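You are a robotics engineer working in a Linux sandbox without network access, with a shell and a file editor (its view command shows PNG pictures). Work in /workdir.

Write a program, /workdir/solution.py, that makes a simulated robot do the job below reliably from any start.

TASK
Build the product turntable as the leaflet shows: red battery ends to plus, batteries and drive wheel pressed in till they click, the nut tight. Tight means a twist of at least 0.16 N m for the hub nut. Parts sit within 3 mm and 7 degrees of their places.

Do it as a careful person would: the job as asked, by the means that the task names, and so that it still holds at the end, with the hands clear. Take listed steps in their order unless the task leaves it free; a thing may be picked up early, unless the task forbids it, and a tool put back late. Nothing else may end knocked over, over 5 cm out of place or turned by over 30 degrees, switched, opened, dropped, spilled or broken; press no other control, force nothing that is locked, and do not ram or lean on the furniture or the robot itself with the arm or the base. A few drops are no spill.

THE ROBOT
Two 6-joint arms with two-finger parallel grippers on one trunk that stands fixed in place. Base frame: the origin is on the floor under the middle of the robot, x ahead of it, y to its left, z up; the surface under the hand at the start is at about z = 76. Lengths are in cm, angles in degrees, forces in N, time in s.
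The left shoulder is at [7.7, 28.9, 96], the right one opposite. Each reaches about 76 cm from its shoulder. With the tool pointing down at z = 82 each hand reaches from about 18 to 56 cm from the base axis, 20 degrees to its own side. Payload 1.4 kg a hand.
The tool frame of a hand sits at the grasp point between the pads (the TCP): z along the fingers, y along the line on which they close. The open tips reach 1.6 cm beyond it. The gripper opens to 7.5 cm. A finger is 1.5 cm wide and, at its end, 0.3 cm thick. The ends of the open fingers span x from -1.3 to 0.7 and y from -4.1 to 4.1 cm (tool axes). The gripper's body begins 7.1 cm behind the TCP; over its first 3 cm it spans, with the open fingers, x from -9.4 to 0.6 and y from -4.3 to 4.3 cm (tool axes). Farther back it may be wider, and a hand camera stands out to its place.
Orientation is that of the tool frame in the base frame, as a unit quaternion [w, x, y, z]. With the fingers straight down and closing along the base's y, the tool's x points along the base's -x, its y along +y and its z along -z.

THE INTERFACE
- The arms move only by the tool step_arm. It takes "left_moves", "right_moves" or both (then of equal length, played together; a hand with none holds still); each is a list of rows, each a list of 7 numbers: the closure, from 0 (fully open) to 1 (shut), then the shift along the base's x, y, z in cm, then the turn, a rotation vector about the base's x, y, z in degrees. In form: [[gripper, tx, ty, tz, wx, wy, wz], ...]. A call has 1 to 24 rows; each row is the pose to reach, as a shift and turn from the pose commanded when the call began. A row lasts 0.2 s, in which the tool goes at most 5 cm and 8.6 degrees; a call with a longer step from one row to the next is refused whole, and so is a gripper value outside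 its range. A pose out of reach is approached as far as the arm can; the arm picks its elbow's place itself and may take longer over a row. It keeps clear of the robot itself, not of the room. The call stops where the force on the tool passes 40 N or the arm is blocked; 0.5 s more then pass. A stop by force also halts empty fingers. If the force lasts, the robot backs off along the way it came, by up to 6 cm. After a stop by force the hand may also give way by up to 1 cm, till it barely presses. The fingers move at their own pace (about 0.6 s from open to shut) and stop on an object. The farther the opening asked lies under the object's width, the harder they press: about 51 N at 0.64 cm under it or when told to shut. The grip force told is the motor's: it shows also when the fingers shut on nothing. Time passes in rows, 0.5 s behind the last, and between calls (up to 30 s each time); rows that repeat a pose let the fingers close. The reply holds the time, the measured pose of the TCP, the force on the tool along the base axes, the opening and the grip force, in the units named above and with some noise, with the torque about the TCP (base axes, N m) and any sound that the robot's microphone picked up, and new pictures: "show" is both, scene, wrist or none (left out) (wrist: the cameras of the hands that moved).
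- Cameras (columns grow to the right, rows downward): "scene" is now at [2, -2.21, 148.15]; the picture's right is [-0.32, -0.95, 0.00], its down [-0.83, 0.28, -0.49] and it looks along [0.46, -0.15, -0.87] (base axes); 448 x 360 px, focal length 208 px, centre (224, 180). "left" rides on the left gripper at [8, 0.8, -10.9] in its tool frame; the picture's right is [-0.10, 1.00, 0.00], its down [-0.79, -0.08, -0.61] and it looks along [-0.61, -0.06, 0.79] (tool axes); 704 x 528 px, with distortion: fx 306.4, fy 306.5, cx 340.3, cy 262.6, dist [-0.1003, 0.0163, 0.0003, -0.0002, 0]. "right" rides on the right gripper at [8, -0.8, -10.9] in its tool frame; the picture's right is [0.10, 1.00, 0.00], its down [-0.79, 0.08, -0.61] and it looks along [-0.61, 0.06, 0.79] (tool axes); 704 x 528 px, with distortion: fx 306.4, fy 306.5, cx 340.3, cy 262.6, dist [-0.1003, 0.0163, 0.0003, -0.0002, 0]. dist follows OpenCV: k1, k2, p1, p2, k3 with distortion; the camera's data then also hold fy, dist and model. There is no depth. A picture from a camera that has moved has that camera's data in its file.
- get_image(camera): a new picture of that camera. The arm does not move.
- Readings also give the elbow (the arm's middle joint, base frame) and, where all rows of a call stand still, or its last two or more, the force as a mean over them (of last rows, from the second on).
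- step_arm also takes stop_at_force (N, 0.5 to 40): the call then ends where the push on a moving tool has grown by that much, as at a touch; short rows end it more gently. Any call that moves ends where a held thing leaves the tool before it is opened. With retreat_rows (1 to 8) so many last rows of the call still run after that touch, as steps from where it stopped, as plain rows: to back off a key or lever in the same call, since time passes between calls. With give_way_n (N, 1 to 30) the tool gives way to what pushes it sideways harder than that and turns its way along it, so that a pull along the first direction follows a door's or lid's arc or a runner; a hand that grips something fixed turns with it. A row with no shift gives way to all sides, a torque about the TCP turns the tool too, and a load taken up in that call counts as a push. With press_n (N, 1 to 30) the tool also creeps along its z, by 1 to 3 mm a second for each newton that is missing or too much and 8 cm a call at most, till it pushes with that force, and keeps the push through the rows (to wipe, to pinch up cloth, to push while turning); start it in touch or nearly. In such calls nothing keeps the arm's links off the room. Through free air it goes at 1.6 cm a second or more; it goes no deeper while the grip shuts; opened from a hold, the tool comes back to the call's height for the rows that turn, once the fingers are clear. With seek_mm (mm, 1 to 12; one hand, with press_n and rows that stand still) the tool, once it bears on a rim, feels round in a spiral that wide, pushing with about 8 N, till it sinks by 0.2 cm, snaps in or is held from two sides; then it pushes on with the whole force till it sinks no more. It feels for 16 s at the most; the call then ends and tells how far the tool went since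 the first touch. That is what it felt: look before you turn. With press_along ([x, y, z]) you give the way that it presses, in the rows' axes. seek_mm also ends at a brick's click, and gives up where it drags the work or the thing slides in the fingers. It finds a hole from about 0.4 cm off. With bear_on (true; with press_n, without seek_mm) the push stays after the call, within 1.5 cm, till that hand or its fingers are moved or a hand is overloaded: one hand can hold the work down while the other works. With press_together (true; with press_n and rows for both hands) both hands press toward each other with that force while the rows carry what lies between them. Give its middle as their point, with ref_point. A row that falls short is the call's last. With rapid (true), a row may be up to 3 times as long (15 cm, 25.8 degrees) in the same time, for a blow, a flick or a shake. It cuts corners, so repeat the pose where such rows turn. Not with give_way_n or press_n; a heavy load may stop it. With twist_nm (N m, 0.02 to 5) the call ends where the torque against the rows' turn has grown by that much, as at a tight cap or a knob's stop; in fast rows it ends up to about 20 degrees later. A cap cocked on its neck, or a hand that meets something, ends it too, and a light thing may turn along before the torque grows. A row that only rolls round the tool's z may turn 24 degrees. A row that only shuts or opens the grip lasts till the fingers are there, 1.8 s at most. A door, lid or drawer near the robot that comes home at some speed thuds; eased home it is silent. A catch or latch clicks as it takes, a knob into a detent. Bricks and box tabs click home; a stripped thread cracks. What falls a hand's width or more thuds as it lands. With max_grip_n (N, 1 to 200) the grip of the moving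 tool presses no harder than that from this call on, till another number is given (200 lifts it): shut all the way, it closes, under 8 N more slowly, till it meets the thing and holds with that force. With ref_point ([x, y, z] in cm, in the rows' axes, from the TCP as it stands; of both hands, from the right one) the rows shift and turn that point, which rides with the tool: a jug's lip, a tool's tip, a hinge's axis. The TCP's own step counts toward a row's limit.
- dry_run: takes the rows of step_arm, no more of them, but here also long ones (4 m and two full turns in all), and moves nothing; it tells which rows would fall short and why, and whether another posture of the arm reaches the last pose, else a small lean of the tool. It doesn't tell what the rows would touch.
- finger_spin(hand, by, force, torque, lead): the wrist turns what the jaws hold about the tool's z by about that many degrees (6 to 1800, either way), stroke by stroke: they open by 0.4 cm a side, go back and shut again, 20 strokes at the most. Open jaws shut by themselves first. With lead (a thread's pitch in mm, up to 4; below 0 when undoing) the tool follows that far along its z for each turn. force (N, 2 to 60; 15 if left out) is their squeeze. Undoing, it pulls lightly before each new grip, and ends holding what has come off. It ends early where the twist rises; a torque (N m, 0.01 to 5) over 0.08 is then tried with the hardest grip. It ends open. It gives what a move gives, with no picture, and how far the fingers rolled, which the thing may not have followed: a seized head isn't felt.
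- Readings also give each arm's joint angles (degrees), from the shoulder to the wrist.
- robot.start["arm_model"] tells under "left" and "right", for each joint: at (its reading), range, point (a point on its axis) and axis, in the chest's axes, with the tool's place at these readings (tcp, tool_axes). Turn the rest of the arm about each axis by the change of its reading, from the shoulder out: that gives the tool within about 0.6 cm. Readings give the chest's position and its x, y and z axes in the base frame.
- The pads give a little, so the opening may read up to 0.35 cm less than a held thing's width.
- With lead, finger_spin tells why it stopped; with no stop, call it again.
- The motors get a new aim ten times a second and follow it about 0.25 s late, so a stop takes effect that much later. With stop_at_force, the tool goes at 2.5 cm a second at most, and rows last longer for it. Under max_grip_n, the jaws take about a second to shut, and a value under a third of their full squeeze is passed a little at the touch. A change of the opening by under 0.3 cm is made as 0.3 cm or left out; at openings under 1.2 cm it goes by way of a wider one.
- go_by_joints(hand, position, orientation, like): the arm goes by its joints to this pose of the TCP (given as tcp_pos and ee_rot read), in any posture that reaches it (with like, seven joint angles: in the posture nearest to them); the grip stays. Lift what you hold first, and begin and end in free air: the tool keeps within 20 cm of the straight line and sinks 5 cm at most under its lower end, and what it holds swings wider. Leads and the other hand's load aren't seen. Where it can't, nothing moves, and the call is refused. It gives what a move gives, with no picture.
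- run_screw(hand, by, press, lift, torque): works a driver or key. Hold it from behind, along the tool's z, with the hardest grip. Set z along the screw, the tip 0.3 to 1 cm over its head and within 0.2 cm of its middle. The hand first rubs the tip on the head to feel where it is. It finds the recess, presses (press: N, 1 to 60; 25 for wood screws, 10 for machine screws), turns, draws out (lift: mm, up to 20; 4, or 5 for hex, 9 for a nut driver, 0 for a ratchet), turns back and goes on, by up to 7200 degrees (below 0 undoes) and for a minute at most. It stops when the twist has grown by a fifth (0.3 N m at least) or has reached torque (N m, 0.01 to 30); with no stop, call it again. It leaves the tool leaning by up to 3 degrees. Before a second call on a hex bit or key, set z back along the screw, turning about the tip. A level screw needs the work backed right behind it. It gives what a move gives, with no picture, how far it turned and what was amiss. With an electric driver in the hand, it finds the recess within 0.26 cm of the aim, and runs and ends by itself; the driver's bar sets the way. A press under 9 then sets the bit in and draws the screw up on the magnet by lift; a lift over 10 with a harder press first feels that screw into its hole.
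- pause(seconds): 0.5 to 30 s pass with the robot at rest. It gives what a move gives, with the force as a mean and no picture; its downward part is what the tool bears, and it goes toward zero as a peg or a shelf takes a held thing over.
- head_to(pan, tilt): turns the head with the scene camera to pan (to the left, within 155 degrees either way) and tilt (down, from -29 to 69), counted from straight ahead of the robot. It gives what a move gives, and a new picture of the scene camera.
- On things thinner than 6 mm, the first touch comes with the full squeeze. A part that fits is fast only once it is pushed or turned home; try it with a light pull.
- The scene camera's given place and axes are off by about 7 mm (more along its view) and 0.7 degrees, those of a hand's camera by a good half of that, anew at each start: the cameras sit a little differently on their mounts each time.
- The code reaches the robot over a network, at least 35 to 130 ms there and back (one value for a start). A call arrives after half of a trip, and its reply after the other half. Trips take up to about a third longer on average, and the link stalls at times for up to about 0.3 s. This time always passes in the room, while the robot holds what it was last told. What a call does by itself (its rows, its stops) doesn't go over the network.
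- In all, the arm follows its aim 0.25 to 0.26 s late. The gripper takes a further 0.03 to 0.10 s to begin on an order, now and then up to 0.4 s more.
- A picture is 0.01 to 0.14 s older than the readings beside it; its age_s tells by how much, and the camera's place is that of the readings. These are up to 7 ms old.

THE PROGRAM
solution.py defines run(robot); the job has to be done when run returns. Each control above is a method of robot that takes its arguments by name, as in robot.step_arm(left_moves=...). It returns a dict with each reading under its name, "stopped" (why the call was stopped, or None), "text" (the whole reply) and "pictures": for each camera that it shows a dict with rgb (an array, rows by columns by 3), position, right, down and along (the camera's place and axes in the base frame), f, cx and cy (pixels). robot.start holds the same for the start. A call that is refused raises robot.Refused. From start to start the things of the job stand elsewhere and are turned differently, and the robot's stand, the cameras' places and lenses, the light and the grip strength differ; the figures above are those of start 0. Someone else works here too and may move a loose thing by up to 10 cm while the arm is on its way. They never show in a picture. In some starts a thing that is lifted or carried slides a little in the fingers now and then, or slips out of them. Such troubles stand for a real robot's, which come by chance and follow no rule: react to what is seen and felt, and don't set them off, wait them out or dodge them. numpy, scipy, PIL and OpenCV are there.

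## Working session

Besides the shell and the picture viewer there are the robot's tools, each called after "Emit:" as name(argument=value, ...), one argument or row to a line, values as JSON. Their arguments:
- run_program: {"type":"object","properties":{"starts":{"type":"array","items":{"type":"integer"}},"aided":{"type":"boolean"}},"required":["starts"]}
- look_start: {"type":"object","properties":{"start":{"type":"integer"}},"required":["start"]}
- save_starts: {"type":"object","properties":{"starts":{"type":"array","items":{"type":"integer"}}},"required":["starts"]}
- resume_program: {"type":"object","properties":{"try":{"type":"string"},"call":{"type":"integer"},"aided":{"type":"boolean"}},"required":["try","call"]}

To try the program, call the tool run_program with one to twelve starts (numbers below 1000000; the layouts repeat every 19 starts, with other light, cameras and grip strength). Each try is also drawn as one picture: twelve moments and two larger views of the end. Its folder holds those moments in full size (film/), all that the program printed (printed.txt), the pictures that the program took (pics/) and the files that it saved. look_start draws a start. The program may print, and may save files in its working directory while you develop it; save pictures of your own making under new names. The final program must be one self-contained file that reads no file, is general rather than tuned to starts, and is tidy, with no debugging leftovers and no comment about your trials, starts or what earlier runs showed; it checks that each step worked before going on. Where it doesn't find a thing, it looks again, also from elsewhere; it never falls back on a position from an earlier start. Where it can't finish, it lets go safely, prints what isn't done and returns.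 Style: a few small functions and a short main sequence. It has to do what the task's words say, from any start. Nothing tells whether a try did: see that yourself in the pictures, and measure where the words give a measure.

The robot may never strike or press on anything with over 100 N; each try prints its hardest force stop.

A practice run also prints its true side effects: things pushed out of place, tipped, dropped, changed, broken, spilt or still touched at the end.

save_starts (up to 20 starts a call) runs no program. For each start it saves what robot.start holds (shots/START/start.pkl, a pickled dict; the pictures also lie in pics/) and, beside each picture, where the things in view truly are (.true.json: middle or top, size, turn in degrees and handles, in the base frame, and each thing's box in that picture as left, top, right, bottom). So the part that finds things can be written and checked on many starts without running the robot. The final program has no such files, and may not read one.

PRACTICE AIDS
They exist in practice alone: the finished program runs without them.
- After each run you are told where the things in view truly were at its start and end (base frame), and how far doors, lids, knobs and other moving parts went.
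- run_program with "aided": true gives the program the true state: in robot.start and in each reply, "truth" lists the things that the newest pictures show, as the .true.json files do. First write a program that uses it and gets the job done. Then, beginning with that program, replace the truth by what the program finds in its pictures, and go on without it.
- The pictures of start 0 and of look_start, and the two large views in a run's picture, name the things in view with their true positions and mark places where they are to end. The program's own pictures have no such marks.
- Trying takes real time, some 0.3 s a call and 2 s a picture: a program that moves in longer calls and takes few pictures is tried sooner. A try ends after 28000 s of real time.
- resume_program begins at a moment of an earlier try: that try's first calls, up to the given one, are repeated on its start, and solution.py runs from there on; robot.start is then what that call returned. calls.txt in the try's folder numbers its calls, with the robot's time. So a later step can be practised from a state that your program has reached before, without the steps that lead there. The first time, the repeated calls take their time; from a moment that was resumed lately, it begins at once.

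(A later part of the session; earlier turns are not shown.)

```bash
cd /workdir && cat src/d_models.py src/d_sorts.py
```

```text
# ---------------------------------------------------------------- the parts

# For each kind of face: how its edges stand out (None: they don't), and the tint that it passes by a threshold.
FACES = {"white": (WHITE, -YELLOW, -0.17), "steel": (ANY, -YELLOW, -0.19),
         "red": (RED, RED, 0.36), "yellow": (YELLOW, YELLOW, 0.46), "gold": (GOLD, YELLOW, 0.42), "teal": (TEAL, -RED, 0.06),
         "brass": (-RED, -RED, -0.55), "dot": (-YELLOW, ANY, -1), "hole": (DARK, ANY, -1), "bore": (ANY, ANY, -1),
         "plain": (ANY, ANY, -1), "unseen": (None, ANY, -1)}


class Shape:
    """A solid of revolution about z. Its profile runs from the bottom to the top as (radius, height, the face that follows)."""

    def __init__(self, key_face, *profile):
        self.key_face = key_face
        self.profile = np.array([p[:2] for p in profile], float)
        self.faces = [p[2] for p in profile[:-1]]
        self.ways = unit(np.diff(self.profile, axis=0))
        self.radius, self.bottom, self.top = self.profile[:, 0].max(), self.profile[0, 1], self.profile[-1, 1]
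        self.solids = [drum(a[0] - 0.03, a[1], b[1]) for a, b in zip(self.profile, self.profile[1:]) if a[0] == b[0]]
        self.points = np.vstack([ring(r, z, 0.9) for r, z in self.profile if r > 0])

    def among(self, solids):
        """The same shape, partly hidden by these solids."""
        shape = copy(self)
        shape.solids = self.solids + solids
        return shape

    def resting_height(self, axis):
        """How far the shape's lowest point lies under its middle when its z points this way."""
        return (self.profile @ [norm(axis[:2]), -axis[2]]).max()

    def edges(self, eye):
        found = [e for i in range(len(self.faces)) for e in self._outline(i, eye)]
        found = np.vstack(found + [e for i in range(1, len(self.faces)) for e in self._circle(i, eye)])
        return found[~occluded(found[:, :3], eye, self.solids)]

    def _normals(self, i, points):
        return unit(points * [1, 1, 0]) * self.ways[i, 1] - Z * self.ways[i, 0]

    def _facing(self, i, points, eye):
        return dot(self._normals(i, points), unit(eye - points))

    def _circle(self, i, eye):
        points = ring(*self.profile[i], 0.2)
        out = unit(points * [1, 1, 0])
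        back, on = (out * r + Z * z for r, z in (-self.ways[i - 1], self.ways[i]))
        before, after = self._facing(i - 1, points, eye), self._facing(i, points, eye)
        below, above = (FACES[face][0] for face in self.faces[i - 1:i + 1])
        cases = [((before > 0) & (after <= 0), back, below), ((after > 0) & (before <= 0), on, above)]
        if self.faces[i - 1] != self.faces[i] and below is not None and above is not None:
            cases.append(((before > 0.15) & (after > 0.15), on, (above - below) / max(1, norm(above - below))))
        return [edge(points, np.cross(Z, out), way, colour)[seen] for seen, way, colour in cases if colour is not None]

    def _outline(self, i, eye):
        (r0, z0), (r1, z1), (dr, dz), colour = self.profile[i], self.profile[i + 1], self.ways[i], FACES[self.faces[i]][0]
        cosine = (r0 + dr * (eye[2] - z0) / max(dz, 1e-6)) / max(norm(eye[:2]), 1e-6)
        if colour is None or z1 - z0 < 0.25 or abs(cosine) > 0.98:
            return []
        sides = [heading(np.degrees(np.arctan2(eye[1], eye[0]) + s * np.arccos(cosine))) for s in (1, -1)]
        return [line_edge(out * r0 + Z * z0, out * r1 + Z * z1, Z * dr - out * dz, colour, 0.16) for out in sides]

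    def likeness(self, view, T, key_samples=0):
        """From 0 to 1: how well the picture's colours suit the shape at T, and how much of it and of its key face shows.
        Steel is grey only where it mirrors what is above it."""
        eye, passed, shown = apply(inv(T), view.T[:3, 3]), {}, []
        for i, face in enumerate(self.faces):
            a, b = self.profile[i:i + 2]
            if norm(b - a) > 0.3:
                points = np.vstack([ring(*(a + (b - a) * share), 0.3) for share in (0.3, 0.7)])
                facing = self._facing(i, points, eye)
                grey = (2 * facing[:, None] * self._normals(i, points) - unit(eye - points)) @ T[2, :3] > 0.15
                uv = view.project(apply(T, points[(facing > 0.25) & (grey | (face != "steel")) & ~occluded(points, eye, self.solids)]))
                shown += list(view.shows(uv))
                colours, (_, tint, least) = view.sample(uv[view.shows(uv)]), FACES[face]
                faded = least * np.clip((colours.mean(1) / 70) ** 2, 0.4, 1)
                passed.setdefault(face, []).extend(np.log(colours + 15) @ tint > np.minimum(least, faded))
        shares = [np.mean(p) / 0.75 for p in passed.values() if len(p) > 5]
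        return min(shares + [1, (len(passed[self.key_face]) + 1) / (key_samples + 1)]) * min(1, np.sum(shown) / (0.75 * len(shown) + 1))


BATTERY = Shape("red", (0, -2.5, "plain"), (0.5, -2.5, "white"), (0.7, -2.48, "white"), (0.7, 1.0, "red"), (0.7, 2.38, "red"),
                (0.5, 2.4, "unseen"), (0, 2.4))
MOTOR = Shape("gold", (0, -1.05, "steel"), (1.25, -1.05, "steel"), (1.25, 0.2, "gold"), (1.25, 0.93, "steel"), (1.22, 1.05, "steel"),
              (0.19, 1.05, "plain"), (0.19, 2.1, "plain"), (0, 2.25))
WHEEL = Shape("red", (0, -0.55, "brass"), (0.65, -0.55, "red"), (1.08, -0.55, "red"), (1.35, -0.28, "red"), (1.35, 0.28, "red"),
              (1.08, 0.55, "red"), (0.65, 0.55, "brass"), (0, 0.55))
ROLLER = Shape("yellow", (0, -0.9, "dot"), (0.3, -0.9, "yellow"), (0.88, -0.9, "yellow"), (1, -0.78, "yellow"), (1, 0.78, "yellow"),
               (0.88, 0.9, "yellow"), (0.3, 0.9, "dot"), (0, 0.9))
PLATTER = Shape("white", (0, -1.45, "unseen"), (4.6, -1.45, "unseen"), (4.6, -0.43, "unseen"), (8.5, -0.43, "white"), (8.5, -0.03, "white"),
                (2.2, -0.03, "plain"), (2.2, 1.45, "plain"), (1.2, 1.45, "unseen"), (0.8, 1.45, "white"), (0.63, 1.45, "hole"), (0, 1.45))
NUT = Shape("steel", (0, -0.75, "bore"), (0.45, -0.75, "steel"), (0.9, -0.75, "plain"), (0.9, -0.25, "steel"), (1.46, -0.25, "plain"),
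            (1.46, 0.6, "steel"), (1.32, 0.75, "steel"), (0.43, 0.75, "bore"), (0, 0.75))
PLINTH = Shape("teal", (0, -2.15, "teal"), (2.7, -2.15, "teal"), (2.7, 2.08, "teal"), (2.63, 2.15, "teal"), (0, 2.15))

BAYS = [pose([-1.2, y, 0]) for y in (2.71, -2.71)]
POCKETS = [pose(heading(turn) * 6.01, rot(Z * turn)) for turn in (61.9, 180, -61.9)]
MOTOR_RING = X * 5.98


class Product:
    """The turntable's base with the parts fitted to it so far. Its x points the way of the batteries' plus ends."""

    def __init__(self):
        self.pose, self.fitted = None, []
        self.solids = [drum(0.6, 0, 6.3), drum(0.42, 0, 7.7), drum(1.6, 0, 1.65, pose(MOTOR_RING))]
        edges = [circle_edge(Z * 2, 8.5, DARK, 0.36), circle_edge(Z * 2, 8.11, DARK, 0.36), circle_edge(Z * 7.9, 0.3, ANY),
                 circle_edge(MOTOR_RING + Z * 1.69, 1.27, DARK), circle_edge(MOTOR_RING + Z * 1.69, 1.6, LIGHT)]
        self.outer_rim = len(edges[0])
        blocks = [(T, 2.59, 2.92, -0.61, 0.61, 2.41) for T in BAYS]
        blocks += [(T, 1.49, 2.11, *y, 1.96) for T in BAYS for y in ((0.75, 1.06), (-1.06, -0.75))]
        blocks += [block for T in POCKETS for block in ((T, -1.32, 1.32, 1.11, 1.37, 3.52), (T, 1.05, 1.32, -1.11, 1.11, 2.93))]
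        for T, *sizes, top in blocks:
            for side in (T, T @ turned(Z * 180)):
                self.solids.append(box(*sizes, 0, top, side))
                edges.append(placed(side, rectangle_edge(*sizes, top, LIGHT)))
        for T in BAYS:
            edges += [placed(T, rectangle_edge(-2.3, 0.72, -0.56, 0.56, 1.25, WHITE)), placed(T, rectangle_edge(0.72, 2.3, -0.51, 0.51, 1.25, RED))]
        self.solids += [box(-1.32, 1.32, -1.37, 1.37, 0, 2.5, T) for T in POCKETS]
        self.bare_edges = np.vstack(edges)
        self.bare_points = np.vstack([self.bare_edges[::2, :3]] + [ring(0.6, z, 1) for z in np.arange(2, 8.5, 0.98)])

    def edges(self, eye):
        found, solids = self.bare_edges, self.solids + [s for shape, T in self.fitted for s in solids_at(T, shape.solids)]
        near_rim = (np.arange(len(found)) < self.outer_rim) & (((eye - found[:, :3]) * found[:, 6:9]).sum(1) < 0)
        found = np.vstack([found[~near_rim]] + [placed(T, shape.edges(apply(inv(T), eye))) for shape, T in self.fitted if shape is PLATTER])
        return found[~occluded(found[:, :3], eye, solids)]

    def covered(self):
        return any(shape is PLATTER for shape, _ in self.fitted)

    def points(self):
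        return apply(self.pose, np.vstack([self.bare_points] + [apply(T, shape.points) for shape, T in self.fitted]))


# ---------------------------------------------------------------- how each kind of part is found, held and fitted

# The patch of colour by which a part is first noticed: where it lies along the part's axis and over the table, and how far off it may lead.
Mark = namedtuple("Mark", "colour radius offset height slide least candidates")
Grip = namedtuple("Grip", "T width side cost")
# postures: the ways that its axis may point as it lies about. rests: those in which it may be let go; from a leaning one it tips over.
Kind = namedtuple("Kind", "name shape mark postures grips rests reversible squeeze", defaults=[200])
# funnel: pairs of how far a part misses its seat and how high over it it is held up then.
Seat = namedtuple("Seat", "kind T funnel clicks", defaults=[False])
UPRIGHT, HEAD_FIRST, FOOT_FIRST, BY_ENDS = np.eye(4), turned(Y * 90), turned(Y * -90), turned(X * 90)


def grips(side, width, depth, leans, shifts=(0,), cost=0):
    """Tool poses in a part's axes that come from one side, with the fingertips' lowest corner depth beyond the part's middle."""
    found = []
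    for lean in sorted({sign * lean for lean in leans for sign in (1, -1)}):
        R, sign = rot(Y * lean) @ DOWN, -1 if lean > 0 else 1
        corner = X * sign * -max(0.3, TIP_HALF - abs(lean) / 60) - Z * depth
        for shift in shifts:
            found.append(Grip(side @ pose(corner + X * shift - R @ [sign * TIP_HALF, 0, TIP], R), width, side, cost + abs(shift)))
    return found


def flat(step, circle=360):
    return [heading(turn) for turn in range(0, circle, step)]


def leaning(degrees, step):
    return [rot(Z * turn) @ rot(Y * degrees) @ Z for turn in range(0, 360, step)]


BATTERIES = Kind("battery", BATTERY, Mark(RED, 0.7, 1.7, 0.7, 0.5, 0.08, 6), flat(15),
                 [g for side in (HEAD_FIRST, FOOT_FIRST) for g in grips(side, 1.4, 0.42, (0, 10, 20, 30, 38, 45, 51), (0, 0.4, -0.4))]
                 + [g for skew in (0, 13, -13, 26, -26) for g in grips(BY_ENDS @ turned(Z * skew), 5.1, 0.42, (0, 38, 45, 51), cost=2 + abs(skew) / 8)],
                 flat(30), False)
MOTORS = Kind("motor", MOTOR, Mark(GOLD, 0.6, 0.55, 1.2, 1.4, 0.08, 8), [Z] + leaning(28, 60) + flat(24),
              grips(UPRIGHT, 2.5, -0.15, (0, 12, 24, 35)) + grips(UPRIGHT, 2.5, 0.4, (0, 12, 24, 35))
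              + [g for side in (HEAD_FIRST, FOOT_FIRST) for g in grips(side, 2.5, 0.6, (0, 12, 24, 35))],
              [Z] + leaning(20, 45) + flat(45), False)
WHEELS = Kind("drive wheel", WHEEL, Mark(RED, 1.4, 0, 0.55, 0.8, 0.06, 5), [Z], grips(UPRIGHT, 2.7, 0.3, (0, 8, 16, 24, 32)), [Z], True)
ROLLERS = Kind("roller", ROLLER, Mark(YELLOW, 1.0, 0, 1.0, 0.5, 0.08, 7), [Z] + flat(20, 180),
               grips(BY_ENDS, 1.8, 0.25, (0,)) + grips(UPRIGHT, 2.0, 0.45, (0, 12, 24, 35, 44, 51), cost=1)
               + grips(HEAD_FIRST, 2.0, 0.55, (0, 12, 24, 35), cost=1), flat(30, 180) + leaning(70, 30), True)
PLATTERS = Kind("platter", PLATTER, Mark(WHITE, 8.5, 0, 1.45, 4, 0.08, 2), [Z], grips(UPRIGHT, 4.4, -0.25, (0, 8, 16, 24, 32)), [Z], False)
NUTS = Kind("hub nut", NUT, Mark(DARK, 0.42, 0.75, 1.4, 0.8, 0.14, 14), [Z, -Z] + leaning(34, 45) + flat(30),
            grips(UPRIGHT, 2.95, 0.55, (0, 8, 16, 24, 32, 40, 48)) + grips(turned(X * 180), 2.95, 0.55, (0, 20, 38, 50)), [Z] + leaning(20, 45) + flat(45), False)
PLINTHS = Kind("plinth", PLINTH, Mark(TEAL, 2.7, 0, 2.15, 2.5, 0.08, 3), [Z], grips(UPRIGHT, 5.4, 0, (0, 10, 20, 30, 38, 45, 51, 57, 63)), [Z] + leaning(20, 45), False, 15)
# The parts in the order in which they are told apart: the plainest to see first.
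PARTS = [PLATTERS, PLINTHS, WHEELS, BATTERIES, BATTERIES, ROLLERS, ROLLERS, ROLLERS, MOTORS, NUTS]
# The leaflet's steps.
SEATS = [*(Seat(BATTERIES, bay @ pose(Z * 1.95, rot(Y * 90)), [(0.13, 0.45), (0.16, 1.15)], True) for bay in BAYS),
         Seat(MOTORS, pose(MOTOR_RING + Z * 1.8), [(0.13, 0), (0.15, 0.87)]),
         Seat(WHEELS, pose(MOTOR_RING + Z * 3.7), [(0.16, 0.1), (0.2, 0.8), (0.35, 0.95)], True),
         *(Seat(ROLLERS, pocket @ pose(Z * 3.4, rot(Y * 90)), [(0.22, 0.05), (0.25, 0.55)]) for pocket in POCKETS),
         Seat(PLATTERS, pose(Z * 4.9), [(0.08, 0), (0.1, 2.15), (0.5, 2.15), (0.6, 3.7)]),
         Seat(NUTS, pose(Z * 8.0), [(0.14, 0), (0.17, 0.67)]),
         Seat(PLINTHS, pose(Z * 7.02), [(0.16, 0), (0.2, 1.48), (0.8, 1.48), (0.9, 3.2)])]


class Part:
    def __init__(self, kind):
        self.kind, self.shape, self.pose = kind, kind.shape, None

    def points(self):
        return apply(self.pose, self.shape.points)
```

```bash
cd /workdir && cat src/f_arm.py src/g_calibrate.py
```

```text
# ---------------------------------------------------------------- moving an arm

# A joint's command has to lead it by so many times the way that it is to go, and by so many degrees at the most.
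DRAG, FRICTION = np.array([0.7, 2.5, 0.7, 0.8, 2, 0.9]), np.array([0.22, 0.85, 0.55, 0.45, 0.42, 0.33])
STIFFNESS = np.array([1.4, 1.4, 1.4, 0.18, 0.2, 0.18])  # N m for each degree of lead
HELD_UP = 0.8  # a tool that stays so many cm short of its aim has met something
FREE_AIR = LEVEL + 11
PLATFORM_FRONT, PLATFORM_TOP = 17.6, 86.6  # what the arms stand on
NOTHING = np.zeros((0, 3))
LEANS = sorted(range(-50, 51), key=abs)


class Trouble(Exception):
    """A step did not work."""


class Arm:
    """One arm. Its poses are true ones: what the motors read, corrected by the arm's calibration."""

    def __init__(self, robot, side):
        self.robot, self.side, self.chain = robot, side, Chain(robot.start, side)
        self.sign = 1 if side == "left" else -1
        self.errors, self.gains = np.zeros(9), np.ones(3)
        self.closure, self.load, self.other, self.seen, self.heard = 0.0, NOTHING, None, [], ""
        self.columns = np.vstack([ring(r, z, 2) + self.chain.foot * [1, y, 0] for r, y in ((6.5, 1), (9, -1)) for z in range(86, 112, 2)]
                                 + [[PLATFORM_FRONT - 0.5, y, PLATFORM_TOP - 0.5] for y in range(-45, 46, 2)])
        self.note(robot.start)
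        self.aim = self.chain.inverse(self.read)
        self.mount = inv(self.read) @ View(robot.start["pictures"][side]).T

    def note(self, reply):
        w, *xyz = reply[self.side + "_ee_rot"]
        self.read = pose(reply[self.side + "_tcp_pos"], Rotation.from_quat([*xyz, w]).as_matrix())
        self.force, self.moment, self.width = (np.array(reply[self.side + name]) for name in ("_ft_force", "_moment", "_width"))

    def true(self, q, errors=None):
        errors = self.errors if errors is None else errors
        return moved(self.chain.forward(q + errors[:6]), errors[6:])

    def joints(self, T):
        return self.chain.inverse(moved(T, -self.errors[6:])) - self.errors[:6]

    @property
    def q(self):
        return self.chain.inverse(self.read)

    @property
    def pose(self):
        return self.true(self.q)

    def step(self, path, **options):
        """One call that leads the command through these joint angles."""
        start, poses = self.chain.forward(self.aim), [self.chain.forward(q) for q in path]
        rows = [[self.closure, *(T - start)[:3, 3].tolist(), *rotvec(T @ inv(start)).tolist()] for T in poses]
        try:
            reply = self.robot.step_arm(**{self.side + "_moves": rows}, **options)
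        except self.robot.Refused as refusal:
            raise Trouble(f"a move of the {self.side} arm was refused: {refusal}") from None
        self.note(reply)
        self.aim, self.heard = path[-1], self.heard + str(reply.get("heard") or "")
        if reply["stopped"]:
            self.other.note(reply)
            self.aim, self.other.aim = self.q, self.other.q
            raise Trouble(f"the {self.side} arm was stopped: {reply['stopped']}")
        if "out of reach" in reply["text"]:
            self.aim = self.q
            with suppress(self.robot.Refused):
                self.robot.go_by_joints(hand=self.side, position=reply[self.side + "_tcp_pos"], orientation=reply[self.side + "_ee_rot"],
                                        like=reply[self.side + "_joint angles"])
            raise Trouble(f"the {self.side} arm's aim is out of reach")

    def follow(self, stops, pace):
        """Lead the command through these joint angles at no more than pace cm a row."""
        path = [self.aim]
        for q in stops:
            count = 1
            while True:
                part = np.linspace(path[-1], q, count + 1)
                poses = [self.chain.forward(p) for p in part]
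                size = max(max(norm(g[:3]) / pace, norm(g[3:]) / 8) for g in map(gap, poses, poses[1:]))
                if size <= 1:
                    break
                count = max(count + 1, int(count * size))
            path += list(part[1:])
        for first in range(1, len(path), 24):
            self.step(path[first:first + 24])

    def within_limits(self, T):
        """Joint angles that bring the tool to T, leaning as little as the joints' limits allow."""
        across = unit(np.cross(Z, T[:3, 3] - self.chain.foot))
        q = self.joints(np.array([pose(T[:3, 3], rot(across * lean) @ T[:3, :3]) for lean in LEANS]))
        pitches = np.minimum(q - self.chain.limits[:, 0], self.chain.limits[:, 1] - q)[:, 1:4].min(1)
        return q[np.minimum(pitches, 3).argmax()].clip(*(self.chain.limits + [3, -3]).T)

    def glide(self, poses, pace=0.7, lead=0):
        """Go through these poses, each joint's command leading by its friction. In touch, the soft arm presses
        with 3 to 10 N for each cm that a pose lies beyond it."""
        q, goals, path = self.q, [self.within_limits(T) for T in poses], []
        slack = self.aim - lead - q
        slack = np.where(slack * (goals[0] - q) > 0, slack.clip(-FRICTION, FRICTION), 0) * 0.6
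        for goal in goals:
            slack, q = np.clip(slack + DRAG * (goal - q), -FRICTION, FRICTION), goal
            path.append(q + slack + lead)
        self.follow(path, pace)

    def straight(self, goal):
        """Go to a pose along a straight line."""
        start = self.pose
        step = gap(start, goal)
        self.glide([nudged(start, step * share) for share in np.linspace(0, 1, 2 + int(norm(step[:3]) / 0.6))[1:]])

    def settle(self, T, tolerance):
        """Come to rest at T. The joints stick, so it takes a few goes."""
        lead = np.zeros(6)
        for attempt in range(7):
            miss = (self.pose - T)[:3, 3]
            if norm(miss * [1, 1, 0.5]) < tolerance * (1 + attempt / 5) and norm(gap(self.pose, T)[3:]) < 1.5:
                break
            if attempt > 3 and norm(miss) > HELD_UP:
                raise Trouble(f"the {self.side} arm doesn't get to its aim")
            lead += (attempt > 1) * 0.3 * (self.within_limits(T) - self.q).clip(-FRICTION, FRICTION)
            self.glide([T], lead=lead)
        log('settled', attempt, (self.pose - T)[:3, 3])

    def sink(self, goal, height, lowest):
        """Go down toward a goal from a height over it until the tool is held up."""
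        while height > lowest and (self.pose - goal)[2, 3] - height < HELD_UP:
            height -= 0.5
            self.glide([moved(goal, Z * height)])
            log('sink', round(height, 2), (self.pose - goal)[:3, 3], self.force)

    def press_till_click(self, point):
        """Press straight down at a point of the load, harder and harder."""
        q, held = self.within_limits(moved(self.pose, -Z * 0.3)), apply(inv(self.pose), point)
        levers = np.array([apply(self.true(q) - self.true(q + step), held)[2] for step in np.eye(6)]) / np.radians(100)
        for force in range(8, 32, 4):
            if "snap" not in self.heard:
                self.follow([q + force * levers / STIFFNESS + FRICTION * np.tanh(levers / 0.03)], 0.7)
                log('press', force, self.force, self.moment, gap(self.true(q), self.pose), self.heard)
        self.relax()
        return "snap" in self.heard

    def relax(self):
        self.follow([self.q], 0.7)

    def set_opening(self, width, **options):
        self.closure = closure_for(width)
        self.step([self.aim] * 2, **options)

    def lift_needed(self, T):
        return max(0, FREE_AIR - apply(T, np.vstack([gripper_corners(self.width), self.load]))[:, 2].min())

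    def cleared(self, T):
        """T raised into the free air and moved off the arm's own column."""
        out = unit((T[:3, 3] - self.chain.foot) * [1, 1, 0])
        return moved(T, Z * self.lift_needed(T) + out * max(0, 9 - ((apply(T, gripper_corners(OPEN)) - self.chain.foot) @ out).min()))

    def travel(self, goal, opening=None):
        """Go to a pose by way of the free air above the work."""
        start = self.pose
        rise, fall = ([moved(T, Z * z) for z in np.linspace(0, self.lift_needed(T), 1 + int(np.ceil(self.lift_needed(T) / 2.5)))] for T in (start, goal))
        across = [self.true(q) for q in np.linspace(self.within_limits(rise[-1]), self.within_limits(fall[-1]), 2 + int(norm(gap(start, goal)) / 25))]
        if opening is not None and opening > self.width + 1 and len(rise) > 1:
            self.glide(rise[1:], pace=3)
            rise = []
        self.closure = self.closure if opening is None else closure_for(opening)
        self.glide(rise[1:] + [self.cleared(T) for T in across[1:-1]] + fall[::-1], pace=3)

    def park(self):
        goal = pose([26, 45 * self.sign, 98], DOWN)
        if norm((self.pose - goal)[:3, 3]) > 4:
            self.travel(goal)

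    def look(self):
        view = View(self.robot.get_image(camera=self.side)["pictures"][self.side], self.gains)
        view.arm, view.q, view.width = self, self.q, self.width
        return self.place_view(view)

    def place_view(self, view):
        """Give a view of this hand's camera its calibrated pose, and mask the gripper in it."""
        tool = self.true(view.q)
        view.T, view.hidden[:] = tool @ self.mount, 0
        for side in (1, -1):
            for piece in ([FINGER_OUTSIDE[:6], FINGER_INSIDE[:4]], [FINGER_OUTSIDE[5:], FINGER_INSIDE[3:], FINGER_ROOT[1:]]):
                view.hide(apply(tool, finger_points(np.vstack(piece), view.width, side)))
        view.hide(apply(tool, block_corners(np.array([[-9.5, -6, -9], [1, 6, -5.4]]))))
        return view

    def costs(self, poses, obstacles, floor, width, opening, lift=0):
        """How awkward each pose is for this arm: leaning, near a joint's limit, or close to things. Infinite where it can't be taken."""
        lean = angle(poses[:, :3, 2], -Z)
        room = self.chain.room(self.joints(np.array([poses, moved(poses, Z * lift), moved(poses, -poses[:, :3, 2] * min(lift, 3))]))).min(0)
        cost = np.where((lean < 64) & (room > 4), (lean / 30) ** 2 + (np.maximum(14 - room, 0) / 8) ** 2, np.inf)
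        usable = np.flatnonzero(np.isfinite(cost))
        if len(usable):
            R, p = poses[usable, :3, :3], poses[usable, :3, 3]
            corners = gripper_corners(opening)
            x, _, z = np.moveaxis(R @ corners.T + p[:, :, None], 1, 0)
            tips, body = z[:, corners[:, 2] > 0].min(1) - floor + 0.25, (z[:, corners[:, 2] < 0].min(1) - LEVEL - 0.3) * 0.4
            clearance = np.minimum(np.minimum(tips, body), np.maximum(x - PLATFORM_FRONT, z - PLATFORM_TOP).min(1))
            for points, span in ((obstacles, opening), (self.columns, OPEN)):
                near = points[norm(points - p.mean(0), axis=1) < 19 + norm(p - p.mean(0), axis=1).max()]
                local = ((near - p[:, None]) @ R).astype(np.float32)
                clearance = np.minimum(gripper_distance(local, width, span).min(1, initial=9), clearance)
            cost[usable] += np.where(clearance > -0.15, (np.maximum(0.55 - clearance, 0) / 0.2) ** 2, np.inf)
        return cost

    def vantage(self, target, wish, distance, obstacles, floor):
        """The cost and pose of the best place from which the camera sees a target over the fingertips, looking about along wish."""
        turns = np.array([rot(Z * yaw) @ rot(Y * pitch) @ DOWN for yaw in range(-180, 180, 12) for pitch in (12, 0, -10, -20, -30, -40)])
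        sight, reaches = turns @ unit([-0.36, 0, 1]), np.array([1, 1.2, 1.45, 1.75, 2.1])
        poses = np.array([pose(target - s * distance * r - R @ self.mount[:3, 3], R) for r in reaches for R, s in zip(turns, sight)])
        cost = self.costs(poses, obstacles + Z * 1.5, floor, OPEN, OPEN) + np.add.outer(8 * (reaches - 1), (angle(sight, wish) / 15) ** 2).ravel()
        return cost.min(), poses[cost.argmin()]


# ---------------------------------------------------------------- calibration

ERROR_SPREAD = np.array([1, 1, 1, 3, 1.5, 3, 0.15, 0.15, 0.15])
SIGHTING_SPREAD = np.array([0.08, 0.08, 0.08, 0.25, 0.25, 0.25])


def calibrate_camera(arm, views):
    """Find where the camera truly sits from the open fingers in its pictures."""
    outline = finger_edges(OPEN)
    for view in views:
        view.T, view.hidden[:] = arm.mount, 0
    guesses = [pose(T[:3, 3]) for view in views[:3] for T in ranked(view, lambda eye: outline, [np.eye(4)], 1.3)]
    T, quality = best_of(fit_pose(views, lambda eye: outline, T, [0.5] * 3 + [0.02] * 3, (8, 6, 4, 3, 2)) for T in guesses)
    if quality < 0.4:
        raise Trouble(f"the {arm.side} camera doesn't make out its fingers")
    arm.mount = inv(T) @ arm.mount


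def calibrate_joints(arms):
    """Find the joints' offsets with which all that the arms have seen shows one level base. Returns that base's pose."""
    arms = [arm for arm in arms if arm.seen]
    q, T = arms[0].seen[0]
    first = arms[0].true(q) @ T
    first = pose([*first[:2, 3], LEVEL], rot(Z * np.degrees(np.arctan2(first[1, 0], first[0, 0]))))

    def base(x):
        return nudged(first, [*x[:3], 0, 0, x[3]])

    def misfit(x):
        errors = x[4:].reshape(-1, 9)
        misses = [gap(base(x), arm.true(q, e) @ T) for arm, e in zip(arms, errors) for q, T in arm.seen]
        return np.r_[(misses / SIGHTING_SPREAD).ravel(), (errors / ERROR_SPREAD).ravel(), x[2] / 0.15]

    x = least_squares(misfit, np.r_[np.zeros(4), *(arm.errors for arm in arms)], loss="soft_l1", f_scale=2, max_nfev=30).x
    for arm, errors in zip(arms, x[4:].reshape(-1, 9)):
        arm.errors = errors
    return base(x)


def calibrate(arm, views, product, centre):
    """Calibrate an arm, its camera's place and its colours from views of the base."""
    calibrate_camera(arm, views)
    arm.seen, colours = [], {}
    for view in views + views:
        arm.place_view(view)
        if view not in colours:
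            T, quality = (search_base(view, product, centre, 18) if product.pose is None
                          else find_base(view, product, [product.pose], 2 if arm.seen else 5))
            if quality > 0.6:
                arm.seen.append((view.q, inv(arm.true(view.q)) @ T))
                uv = view.project(apply(T, np.vstack([ring(r, 1.5, 0.3) for r in np.arange(1, 7.6, 0.5)])))
                colours[view] = view.sample(uv[view.shows(uv)]).mean(0)
                product.pose = calibrate_joints([arm.other, arm])
    misses = [norm(gap(product.pose, arm.true(q) @ T)[:3]) for q, T in arm.seen]
    log('calibrated', arm.side, arm.errors, np.array(misses))
    if len(misses) < 2 or np.median(misses) > 0.5:
        raise Trouble(f"the {arm.side} camera doesn't see the base well enough")
    gains = 60 / np.median(list(colours.values()), axis=0)
    arm.gains = arm.gains * gains
    for view in views:
        view.smooth *= gains.astype(np.float32)
```

```bash
cd /workdir && cat src/e_find.py src/h_bench.py src/i_plan.py
```

```text
# ---------------------------------------------------------------- finding things

Sighting = namedtuple("Sighting", "T quality view")
BOARDS = [(np.array([56, 29]), [1, 0.3, -1]), (np.array([22, 7]), [1, -1.15, 0])]  # sizes and tints


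def from_above(view, centre, reach, z, step):
    """The picture laid out on the level z around a centre: points, log colours, and which of them show."""
    steps = np.arange(-reach, reach, step)
    points = np.stack([*np.meshgrid(centre[0] + steps, centre[1] + steps), np.full((len(steps),) * 2, z)], -1)
    local = apply(inv(view.T), points)
    uv = view.pixels(local)
    steep = np.minimum(local[..., 2], view.T[2, 3] - z) > 0.5 * norm(local, axis=2)
    return points, np.log(view.sample(uv) + 15), view.shows(uv) & steep


def spots(view, colour, radius, z, centre, reach, count):
    """The places on the level z where a patch of this colour and radius stands out most."""
    step = np.clip(radius / 4, 0.2, 0.6)
    points, colours, shown = from_above(view, centre, reach, z, step)
    size, shown = radius / step, shown.astype(np.float32)
    tint = (colours @ colour).astype(np.float32) * shown
    near, far = (cv2.GaussianBlur(tint, (0, 0), s * size) / (cv2.GaussianBlur(shown, (0, 0), s * size) + 1e-4) for s in (0.6, 1.3))
    strength = (near - far) * shown
    peaks = (strength == cv2.dilate(strength, np.ones((int(2 * size) + 3,) * 2))) & (strength > 0.04)
    order = np.argsort(-strength[peaks])[:count]
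    return points[peaks][order], strength[peaks][order]


def ranked(view, model, guesses, reach):
    """The guesses, each slid over the picture by up to reach cm to where it suits best; the most promising first."""
    scored = []
    for T in guesses:
        pixels = reach * view.f[0] / norm(T[:3, 3] - view.T[:3, 3])
        shift, score = best_shift(view, T, model(apply(inv(T), view.T[:3, 3])), 2 * round(pixels / 2 + 0.5))
        scored.append((score, slid(view, T, shift)))
    return [T for score, T in sorted(scored, key=lambda entry: -entry[0]) if score > 0.2]


def best_of(fits):
    return max(fits, key=lambda fit: fit[1], default=(None, 0.0))


def fit_part(views, shape, T, slack, **options):
    T, quality = fit_pose(views, shape.edges, T, slack, **options)
    return T, quality * max(shape.likeness(view, T) for view in views)


def merit(shape, sighting):
    """Of two postures that fit about as well, the one that explains more edges is the better."""
    return sighting.quality * len(shape.edges(apply(inv(sighting.T), sighting.view.T[:3, 3]))) ** 0.3


def sightings(view, kind, centre, reach, level, tries=3):
    """What looks like this kind of part near a centre, lying about on that level."""
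    shape, mark, found = kind.shape, kind.mark, []
    places, strengths = spots(view, mark.colour, mark.radius, level + mark.height, centre, reach, mark.candidates)
    for place in [*places[strengths > mark.least], np.r_[centre[:2], level + mark.height]]:
        ray = unit(place - view.T[:3, 3])
        marks = [place + ray * (level + shape.resting_height(axis) + mark.offset * axis[2] - place[2]) / ray[2] for axis in kind.postures]
        guesses = ranked(view, shape.edges, [along(p - mark.offset * axis, axis) for p, axis in zip(marks, kind.postures)], mark.slide)
        fits = [Sighting(*fit_part([view], shape, T, [0.3, 0.3, 0.3, 6, 6, 6], reaches=(4, 3, 2)), view)
                for T in guesses[:tries] if shape.likeness(view, T, 8) > 0.3]
        found += sorted(fits, key=lambda fit: merit(shape, fit))[-1:]
    return [sighting for sighting in found if sighting.quality > 0.25]


def firmness(sighting):
    """A sighting fixes a place well across its ray and poorly along it."""
    ray = unit((sighting.T - sighting.view.T)[:3, 3])
    return np.eye(3) - 0.7 * np.outer(ray, ray)


def off_ray(sighting, point):
    return norm(firmness(sighting) @ (sighting.T[:3, 3] - point))


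def agreed(sighting, others, shape):
    """How well the other sightings bear this one out, and its pose moved to where their rays meet."""
    point = sighting.T[:3, 3]
    for _ in range(2):
        near = sorted((s for s in others if s is sighting or off_ray(s, point) < 0.9 + shape.radius / 4), key=lambda s: -s.quality)
        weights = [firmness(s) @ firmness(s) * s.quality ** 2 for s in near]
        point = np.linalg.solve(sum(weights), sum(W @ s.T[:3, 3] for W, s in zip(weights, near)))
    return sum(s.quality for s in near[:3]) + sighting.quality, pose(point, sighting.T[:3, :3])


def refit(view, shape, T, slide, slack, tilts=()):
    """The pose of a shape that lies within about slide cm of T in the picture, and the quality of that fit."""
    guesses = [T] + ranked(view, shape.edges, [T] + [T @ turned(tilt) for tilt in tilts], slide)[:3]
    return best_of(fit_part([view], shape, guess, slack, prior=guess, reaches=(4, 3, 2, 2)) for guess in guesses)


def fused(seen, views, shape):
    """The pose that the views bear out best of those in which a part was seen, and its quality.
    Each view is turned by what it takes for its ray to meet the others."""
    slack, views = [0.3, 0.3, 0.3, 8, 8, 8], [copy(view) for view in views]
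    readings = [[Sighting(*refit(view, shape, lead.T, 1.2, slack), view) for view in views] for lead in seen]
    seen = sorted(max(readings, key=lambda reading: sum(merit(shape, s) for s in reading)), key=lambda s: -s.quality)
    seen = [s for s in seen if s.quality >= 0.6 * seen[0].quality]
    point = agreed(seen[0], seen, shape)[1][:3, 3]
    for sighting in seen:
        eye = sighting.view.T[:3, 3]
        sighting.view.T = pose(eye, swing(sighting.T[:3, 3] - eye, point - eye) @ sighting.view.T[:3, :3])
    return best_of(fit_part([s.view for s in seen], shape, pose(point, T[:3, :3]), slack, reaches=(4, 3, 2, 2)) for T, _, _ in seen)


def base_spots(view, product, centre, reach):
    """The two places at which a disc of the product's size and colour stands out best from what lies all around it."""
    colour, height = (WHITE, 4.9) if product.covered() else (DARK, 1.5)
    places, _, shown = from_above(view, centre, reach, LEVEL + height, 1)
    places, found = places[shown], []
    inside, outside = (view.project(places[:, None] + np.vstack([ring(r, 0, 2) for r in radii])) for radii in ((3, 5.5, 7.4), (10.2,)))
    inside, outside = (np.where(view.shows(uv), np.log(view.sample(uv) + 15) @ colour, np.nan) for uv in (inside, outside))
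    whole = (np.isnan(inside).mean(1) < 0.5) & (np.isnan(outside).mean(1) < 0.55)
    places, inside, outside = places[whole], inside[whole], outside[whole]
    score = np.nanmean(inside, 1) - np.nanmean(outside, 1) + np.nanpercentile(inside, 35, 1) - np.nanpercentile(outside, 70, 1)
    while len(found) < 2 and score.max(initial=0) > 0.3:
        found.append(places[score.argmax()] - Z * height)
        score[norm(places - found[-1], axis=1) < 11] = 0
    return found


def find_base(view, product, guesses, reach):
    """The base's pose in a hand camera's picture, and the quality of that fit."""
    guesses = [moved(T, (T - view.T)[:3, 3] * farther) for T in guesses for farther in (0, 0.05, -0.05)]
    fit = None, 0.0
    for T in ranked(view, product.edges, guesses, reach)[:4]:
        if fit[1] < 0.7:
            T, quality = fit_pose([view], product.edges, T, [2, 2, 2, 6, 6, 6], (6, 6, 4, 3, 2, 2))
            shown = in_picture(view, T, product.edges(apply(inv(T), view.T[:3, 3])))[2].mean()
            fit = best_of([fit, (T, quality * min(1, shown / 0.45))])
    return fit


def search_base(view, product, centre, reach):
    places = base_spots(view, product, centre, reach)
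    return find_base(view, product, [pose(place, rot(Z * turn)) for place in places for turn in range(0, 360, 8)], 1.8)


def find_rectangle(points, tint, size):
    """The pose of the rectangle of this size along whose edges a picture from above has most tint inside against outside."""
    tint, scored = tint.filled(np.ma.median(tint)).astype(np.float32), []
    tint = tint.clip(*np.percentile(tint, (25, 99)))
    for R in (rot(Z * turn) for turn in np.arange(0, 180, 1.5)):
        depth = (size / 2 - abs((points - points.mean((0, 1))) @ R)[..., :2]).min(-1)
        inside, outside = (abs(depth - middle) < 0.7 for middle in (0.7, -0.7))
        score = cv2.filter2D(tint, -1, inside / inside.sum() - outside / outside.sum(), borderType=cv2.BORDER_REPLICATE)
        scored.append((pose(points.reshape(-1, 3)[score.argmax()], R), score.max()))
    return best_of(scored)[0]


def find_boards(views, centre):
    """Points of the work board with their distance from its edge, and points of the ribbed parts board that lies on it."""
    layers = [from_above(view, centre, 38, LEVEL, 0.4) for view in views]
    colours = np.ma.median(np.ma.array([c for _, c, _ in layers], mask=[np.dstack([~shown] * 3) for _, _, shown in layers]), 0)
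    points, spread = layers[0][0], layers[0][0][::3, ::3].reshape(-1, 3)
    depths = [(size / 2 - abs(apply(inv(find_rectangle(points, (colours * tint).sum(2), size)), spread))[:, :2]).min(1) for size, tint in BOARDS]
    return (spread[depths[0] > 0], depths[0][depths[0] > 0]), spread[depths[1] > 0] + Z * 0.6


# ---------------------------------------------------------------- knowing where things are

# What a camera looks at, as an offset from a centre (mirrored for the right arm), and by how much it turns for it.
CLOSE_LOOKS = [((0, 0), 0), ((-2, 2), 55), ((-2, 2), -55)]
SURVEY = CLOSE_LOOKS + [((-9, 16), 0), ((5, 20), 0), ((15, 6), 0)]
WIDE_SURVEY = [((-12, 2), -30), ((-10, 20), 30), ((-4, 34), 0), ((12, 30), -30), ((6, 14), 30), ((20, 12), 0), ((18, -2), 30)]


class Bench:
    """The arms, the product, and the parts that still lie about."""

    def __init__(self, robot):
        self.robot, self.product, self.board, self.ribs = robot, Product(), None, NOTHING
        self.arms = left, right = Arm(robot, "left"), Arm(robot, "right")
        left.other, right.other = right, left
        self.loose = [Part(kind) for kind in PARTS]

    def obstacles(self, but=None):
        return np.vstack([self.product.points(), self.ribs] + [part.points() for part in self.loose if part is not but and part.pose is not None])

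    def nearest_first(self, point):
        return sorted(self.arms, key=lambda arm: norm(arm.chain.foot - point))

    def look_at(self, arm, target, turn, distance, obstacles, floor):
        """A view of the target, from the arm's side or turned from there. None if the arm has no place to look from."""
        wish = rot(Z * turn) @ unit((target - arm.chain.foot) * [1, 1, 0]) * 0.5 - Z
        cost, T = arm.vantage(target, wish, distance, obstacles, floor)
        if np.isfinite(cost):
            arm.other.park()
            with suppress(Trouble):
                arm.travel(T, OPEN)
            return arm.look()

    def look_around(self, arm, centre, looks):
        views = [self.look_at(arm, centre + [x, y * arm.sign, 1], turn, 27, NOTHING, FREE_AIR + 0.5) for (x, y), turn in looks]
        return [view for view in views if view]

    def leads(self):
        """Where to search for the base: at what the head's camera spots, and then all along the bench."""
        for pan in (0, 20, -20):
            for arm in self.arms:
                arm.park()
            view = View(self.robot.head_to(pan=pan, tilt=55)["pictures"]["scene"])
            yield from base_spots(view, self.product, np.array([46, 0, LEVEL]), 26)
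        yield from (np.array([38, y, LEVEL]) for y in (0, 20, -20))

    def set_up(self):
        for centre in self.leads():
            try:
                return self.survey(centre)
            except Trouble as trouble:
                print(f"Looking again: {trouble}.")
        raise Trouble("the base wasn't found")

    def survey(self, centre):
        """Calibrate both arms on the base, and find the parts and the bare board."""
        self.product.pose, all_views = None, []
        for arm in self.arms:
            arm.errors, arm.seen = np.zeros(9), []
        for arm in self.nearest_first(centre):
            views = self.look_around(arm, centre, SURVEY)
            calibrate(arm, views, self.product, centre)
            all_views += views
        views, centre = [view.arm.place_view(view) for view in all_views], self.product.pose[:3, 3]
        self.find_parts(views, self.loose, centre, 42, LEVEL)
        self.board, self.ribs = find_boards(views, centre)

    def find_parts(self, views, parts, centre, reach, level):
        """Give each of these parts the free place at which the views agree best that one of its kind lies."""
        seen = {}
        for part in parts:
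            part.pose = None
        for part in parts:
            kind = part.kind
            if kind.name not in seen:
                seen[kind.name] = [s for view in views for s in sightings(view, kind, centre, reach, level)]
            free = [s for s in seen[kind.name] if not self.is_known(s) and (level > LEVEL or not self.on_base(s.T))]
            support, T = max((agreed(s, free, kind.shape) for s in free), key=lambda entry: entry[0], default=(0, None))
            part.pose = T if support > 0.9 else None
            log('found', kind.name, round(support, 2), T is not None and T[:3, 3], T is not None and T[:3, 2])

    def on_base(self, T):
        return norm((T - self.product.pose)[:2, 3]) < 7.5

    def is_known(self, sighting):
        """Whether a sighting falls on a part whose place is known already."""
        known = [(part.pose, part.shape.radius - 1) for part in self.loose if part.pose is not None]
        known += [(self.product.pose @ T, 0) for _, T in self.product.fitted]
        return any(off_ray(sighting, T[:3, 3]) < max(1.4, radius) for T, radius in known)

    def see_base(self, view):
        """Update the base's pose from a view. Returns whether it shows."""
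        T, quality = find_base(view, self.product, [self.product.pose], 1.5)
        if quality < 0.5:
            T, quality = search_base(view, self.product, self.product.pose[:3, 3], 16)
        log('base', round(quality, 2), None if T is None else gap(self.product.pose, T))
        if quality >= 0.5:
            self.product.pose = T
        return quality >= 0.5

    def locate_base(self):
        centre = self.product.pose[:3, 3]
        for look in SURVEY:
            for arm in self.nearest_first(centre):
                if any(self.see_base(view) for view in self.look_around(arm, centre, [look])):
                    return
        raise Trouble("the base wasn't found again")

    def inspect(self, part):
        """Look at a part closely from two sides. Returns whether it is there."""
        kind, target, views, seen = part.kind, part.pose[:3, 3], [], []
        level = min(target[2] - kind.shape.resting_height(part.pose[:3, 2]), LEVEL + (7.5 if self.on_base(part.pose) else 0.8))
        target = np.r_[target[:2], level + kind.shape.resting_height(part.pose[:3, 2])]
        for turn in RANDOM.uniform(-20, 20) + np.array([-45, 45, 0]):
            view = len(seen) < 2 and self.look_at(self.nearest_first(target)[0], target, turn, 17 + 0.8 * kind.shape.radius, self.obstacles(), target[2] + 2)
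            if view:
                found = [s for s in sightings(view, kind, target, 5 + kind.shape.radius, level, 8) if off_ray(s, target) < 2.5]
                log('inspect', kind.name, [(s.T[:3, 3], s.T[:3, 2], round(s.quality, 2)) for s in found])
                seen += sorted(found, key=lambda s: off_ray(s, target) / 5 - s.quality)[:1]
                views.append(view)
        T, quality = fused(seen, views, kind.shape) if seen else (None, 0)
        log('fused', T is not None and T[:3, 3], T is not None and T[:3, 2], round(quality, 2), tr(kind.name, near=target))
        if quality > 0.35:
            part.pose = T
        return quality > 0.35

    def locate(self, part):
        """Find a part's exact pose. If it isn't where it was, search around there, then all over the bench, then in the product."""
        if part.pose is not None and self.inspect(part):
            return
        base, top = self.product.pose[:3, 3], LEVEL + (4.9 if self.product.covered() else 1)
        last = base if part.pose is None else np.r_[part.pose[:2, 3], LEVEL]
        for centre, arms, looks, reach, level in ((last, 1, CLOSE_LOOKS, 18, LEVEL), (base, 2, WIDE_SURVEY, 48, LEVEL), (base, 2, CLOSE_LOOKS, 9, top)):
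            views = [view for arm in self.nearest_first(centre)[:arms] for view in self.look_around(arm, centre, looks)]
            self.find_parts(views, [part], centre, reach, level)
            if part.pose is not None and self.inspect(part):
                return
        part.pose = None
        raise Trouble(f"the {part.kind.name} wasn't found")

    def resting_places(self, part):
        """A few places on the bare board, well apart, that have room for this part."""
        (points, room), places = self.board, []
        room = np.minimum(room, cKDTree(self.obstacles(part)[:, :2]).query(points[:, :2])[0] - 1)
        score = np.where(room > norm(part.shape.profile, axis=1).max() + 0.7, np.minimum(room, 4.5) - 0.04 * norm(points[:, :2] - [35, 0], axis=1), -np.inf)
        while len(places) < 5 and np.isfinite(score.max(initial=-np.inf)):
            places.append(points[score.argmax()])
            score[norm(points - places[-1], axis=1) < 7] = -np.inf
        return places

    def add(self, part, T):
        self.loose.remove(part)
        self.product.fitted.append((part.shape, T))

    def take_back(self, kind):
        """The one part of this kind, counted as loose again if it was the last to be fitted."""
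        if self.product.fitted[-1][0] is kind.shape:
            self.loose.append(Part(kind))
            self.loose[-1].pose = self.product.pose @ self.product.fitted.pop()[1]
        return next(part for part in self.loose if part.kind is kind)

    def shows_seated(self, view, shape, T):
        if not view or not self.see_base(view):
            return False
        seen, quality = refit(view, shape.among(solids_at(inv(T), self.product.solids)), self.product.pose @ T, 0.4, [0.15, 0.15, 0.15, 2, 2, 2])
        miss = gap(self.product.pose @ T, seen)
        log('confirm', round(quality, 2), (inv(self.product.pose) @ seen - T)[:3, 3], miss[3:], [rel_truth(k.name) for k in PARTS if k.shape is shape][0])
        return quality > 0.3 and off_ray(Sighting(seen, quality, view), apply(self.product.pose, T[:3, 3])) < 0.3 and norm(miss[3:5]) < 10

    def confirm(self, arm, part, T):
        """Add a part to the product if it is seen at the pose T in the base, from where the hand is or from two other sides."""
        self.add(part, T)
        target = apply(self.product.pose, T[:3, 3])
        for turn in (None, -50, 50):
            view = arm.look() if turn is None else self.look_at(arm, target, turn, 20, self.obstacles(), FREE_AIR - 2)
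            if self.shows_seated(view, part.shape, T):
                return True
        self.product.fitted.pop()
        self.loose.append(part)
        return False


# ---------------------------------------------------------------- choosing arm and grip

ROOM, LEAST_ROOM = 1.2, 0.6  # how much wider than a part the fingers open to take it and to let it go
RELAY = 6  # the cost of setting a part down on the way
Holds = namedtuple("Holds", "costs poses")
Carry = namedtuple("Carry", "arm grip start end to_seat")


def alike(kind, T):
    """The poses in which a part looks as it does at T."""
    up = T[2, :3]
    T = T @ turned(Z * np.degrees(np.arctan2(up[1], up[0])))
    return np.array([T @ turned(X * flip) @ turned(Z * turn) for flip in (0, 180)[:1 + kind.reversible] for turn in range(0, 360, 10)])


def holds(arms, kind, T, obstacles, room, lift=3, shuffle=0, sight=0.15):
    """For each arm and grip: the lowest cost of holding a part at T that way, and the part's pose for it.
    shuffle lets other holds get a turn; sight is how much it counts that the camera looks down steeply."""
    poses, floor = alike(kind, T), T[2, 3] - kind.shape.resting_height(T[:3, 2])
    costs = np.array([arm.costs(poses @ grip.T, obstacles, floor, grip.width, grip.width + room, lift) + grip.cost / 2
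                      + sight * (np.maximum(angle((poses @ grip.T @ arm.mount - poses)[:, :3, 3], Z) - 42, 0) / 10) ** 2
                      for arm in arms for grip in kind.grips])
    costs += min(shuffle, 2.5) * (RANDOM.random((len(costs), 1)) + np.cos(np.linspace(0, 4 * np.pi, len(poses)) + RANDOM.uniform(0, 7)) / 2)
    return Holds(costs.min(1), poses[costs.argmin(1)])


def easiest_part(bench, kind, shuffle):
    """The part of this kind that is easiest to take; first of all one that has been left in the base."""
    def cost(part):
        if part.pose is None:
            return np.inf
        return min(99, holds(bench.arms, kind, part.pose, bench.obstacles(part), ROOM, 3, shuffle).costs.min()) - 100 * bench.on_base(part.pose)

    return min((part for part in bench.loose if part.kind is kind), key=cost)


def relays(bench, part, fitting):
    """For each way of resting a part on the board: its holds as it is set down, and the cost from there to its seat."""
    kind, obstacles, setting, taking = part.kind, bench.obstacles(part), [], []
    for place in bench.resting_places(part):
        for axis in kind.rests:
            settled = Z if axis[2] > 0.7 else unit(axis * [1, 1, 0])
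            let_go, lying = (along(place + Z * kind.shape.resting_height(a), a) for a in (axis, settled))
            setting.append(holds(bench.arms, kind, let_go, obstacles, LEAST_ROOM))
            taking.append(holds(bench.arms, kind, lying, obstacles, ROOM).costs + RELAY + angle(axis, settled) / 15)
    direct = [(costs + fitting.costs).min() for costs in taking]
    return [(here, min(rest, *((costs + there.costs).min() + more for there, more in zip(setting, direct))))
            for here, costs, rest in zip(setting, taking, direct)]


def plan(bench, part, seat, shuffle):
    """The first carry on the easiest way of a part to its seat, which may lead over resting places."""
    kind, obstacles = part.kind, bench.obstacles(part)
    taking = holds(bench.arms, kind, part.pose, obstacles, ROOM, 3, shuffle)
    fitting = holds(bench.arms, kind, bench.product.pose @ seat.T, obstacles, LEAST_ROOM, seat.funnel[-1][1] + 1.1, shuffle, 1)
    ends = [(fitting, 0)]
    if (taking.costs + fitting.costs).min() > RELAY + 2:
        ends += relays(bench, part, fitting)
    costs = np.array([taking.costs + end.costs + rest for end, rest in ends])
    if not np.isfinite(costs.min()):
        raise Trouble(f"no arm can take the {kind.name} to its place")
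    to, way = np.unravel_index(costs.argmin(), costs.shape)
    arm, grip = divmod(way, len(kind.grips))
    log('plan', kind.name, 'to', to, bench.arms[arm].side, 'grip', grip, 'take %.1f end %.1f total %.1f direct %.1f' % (taking.costs[way], ends[to][0].costs[way], costs.min(), costs[0].min()), ends[to][0].poses[way][:3, 3], ends[to][0].poses[way][:3, 2])
    return Carry(bench.arms[arm], kind.grips[grip], taking.poses[way], ends[to][0].poses[way], to == 0)
```

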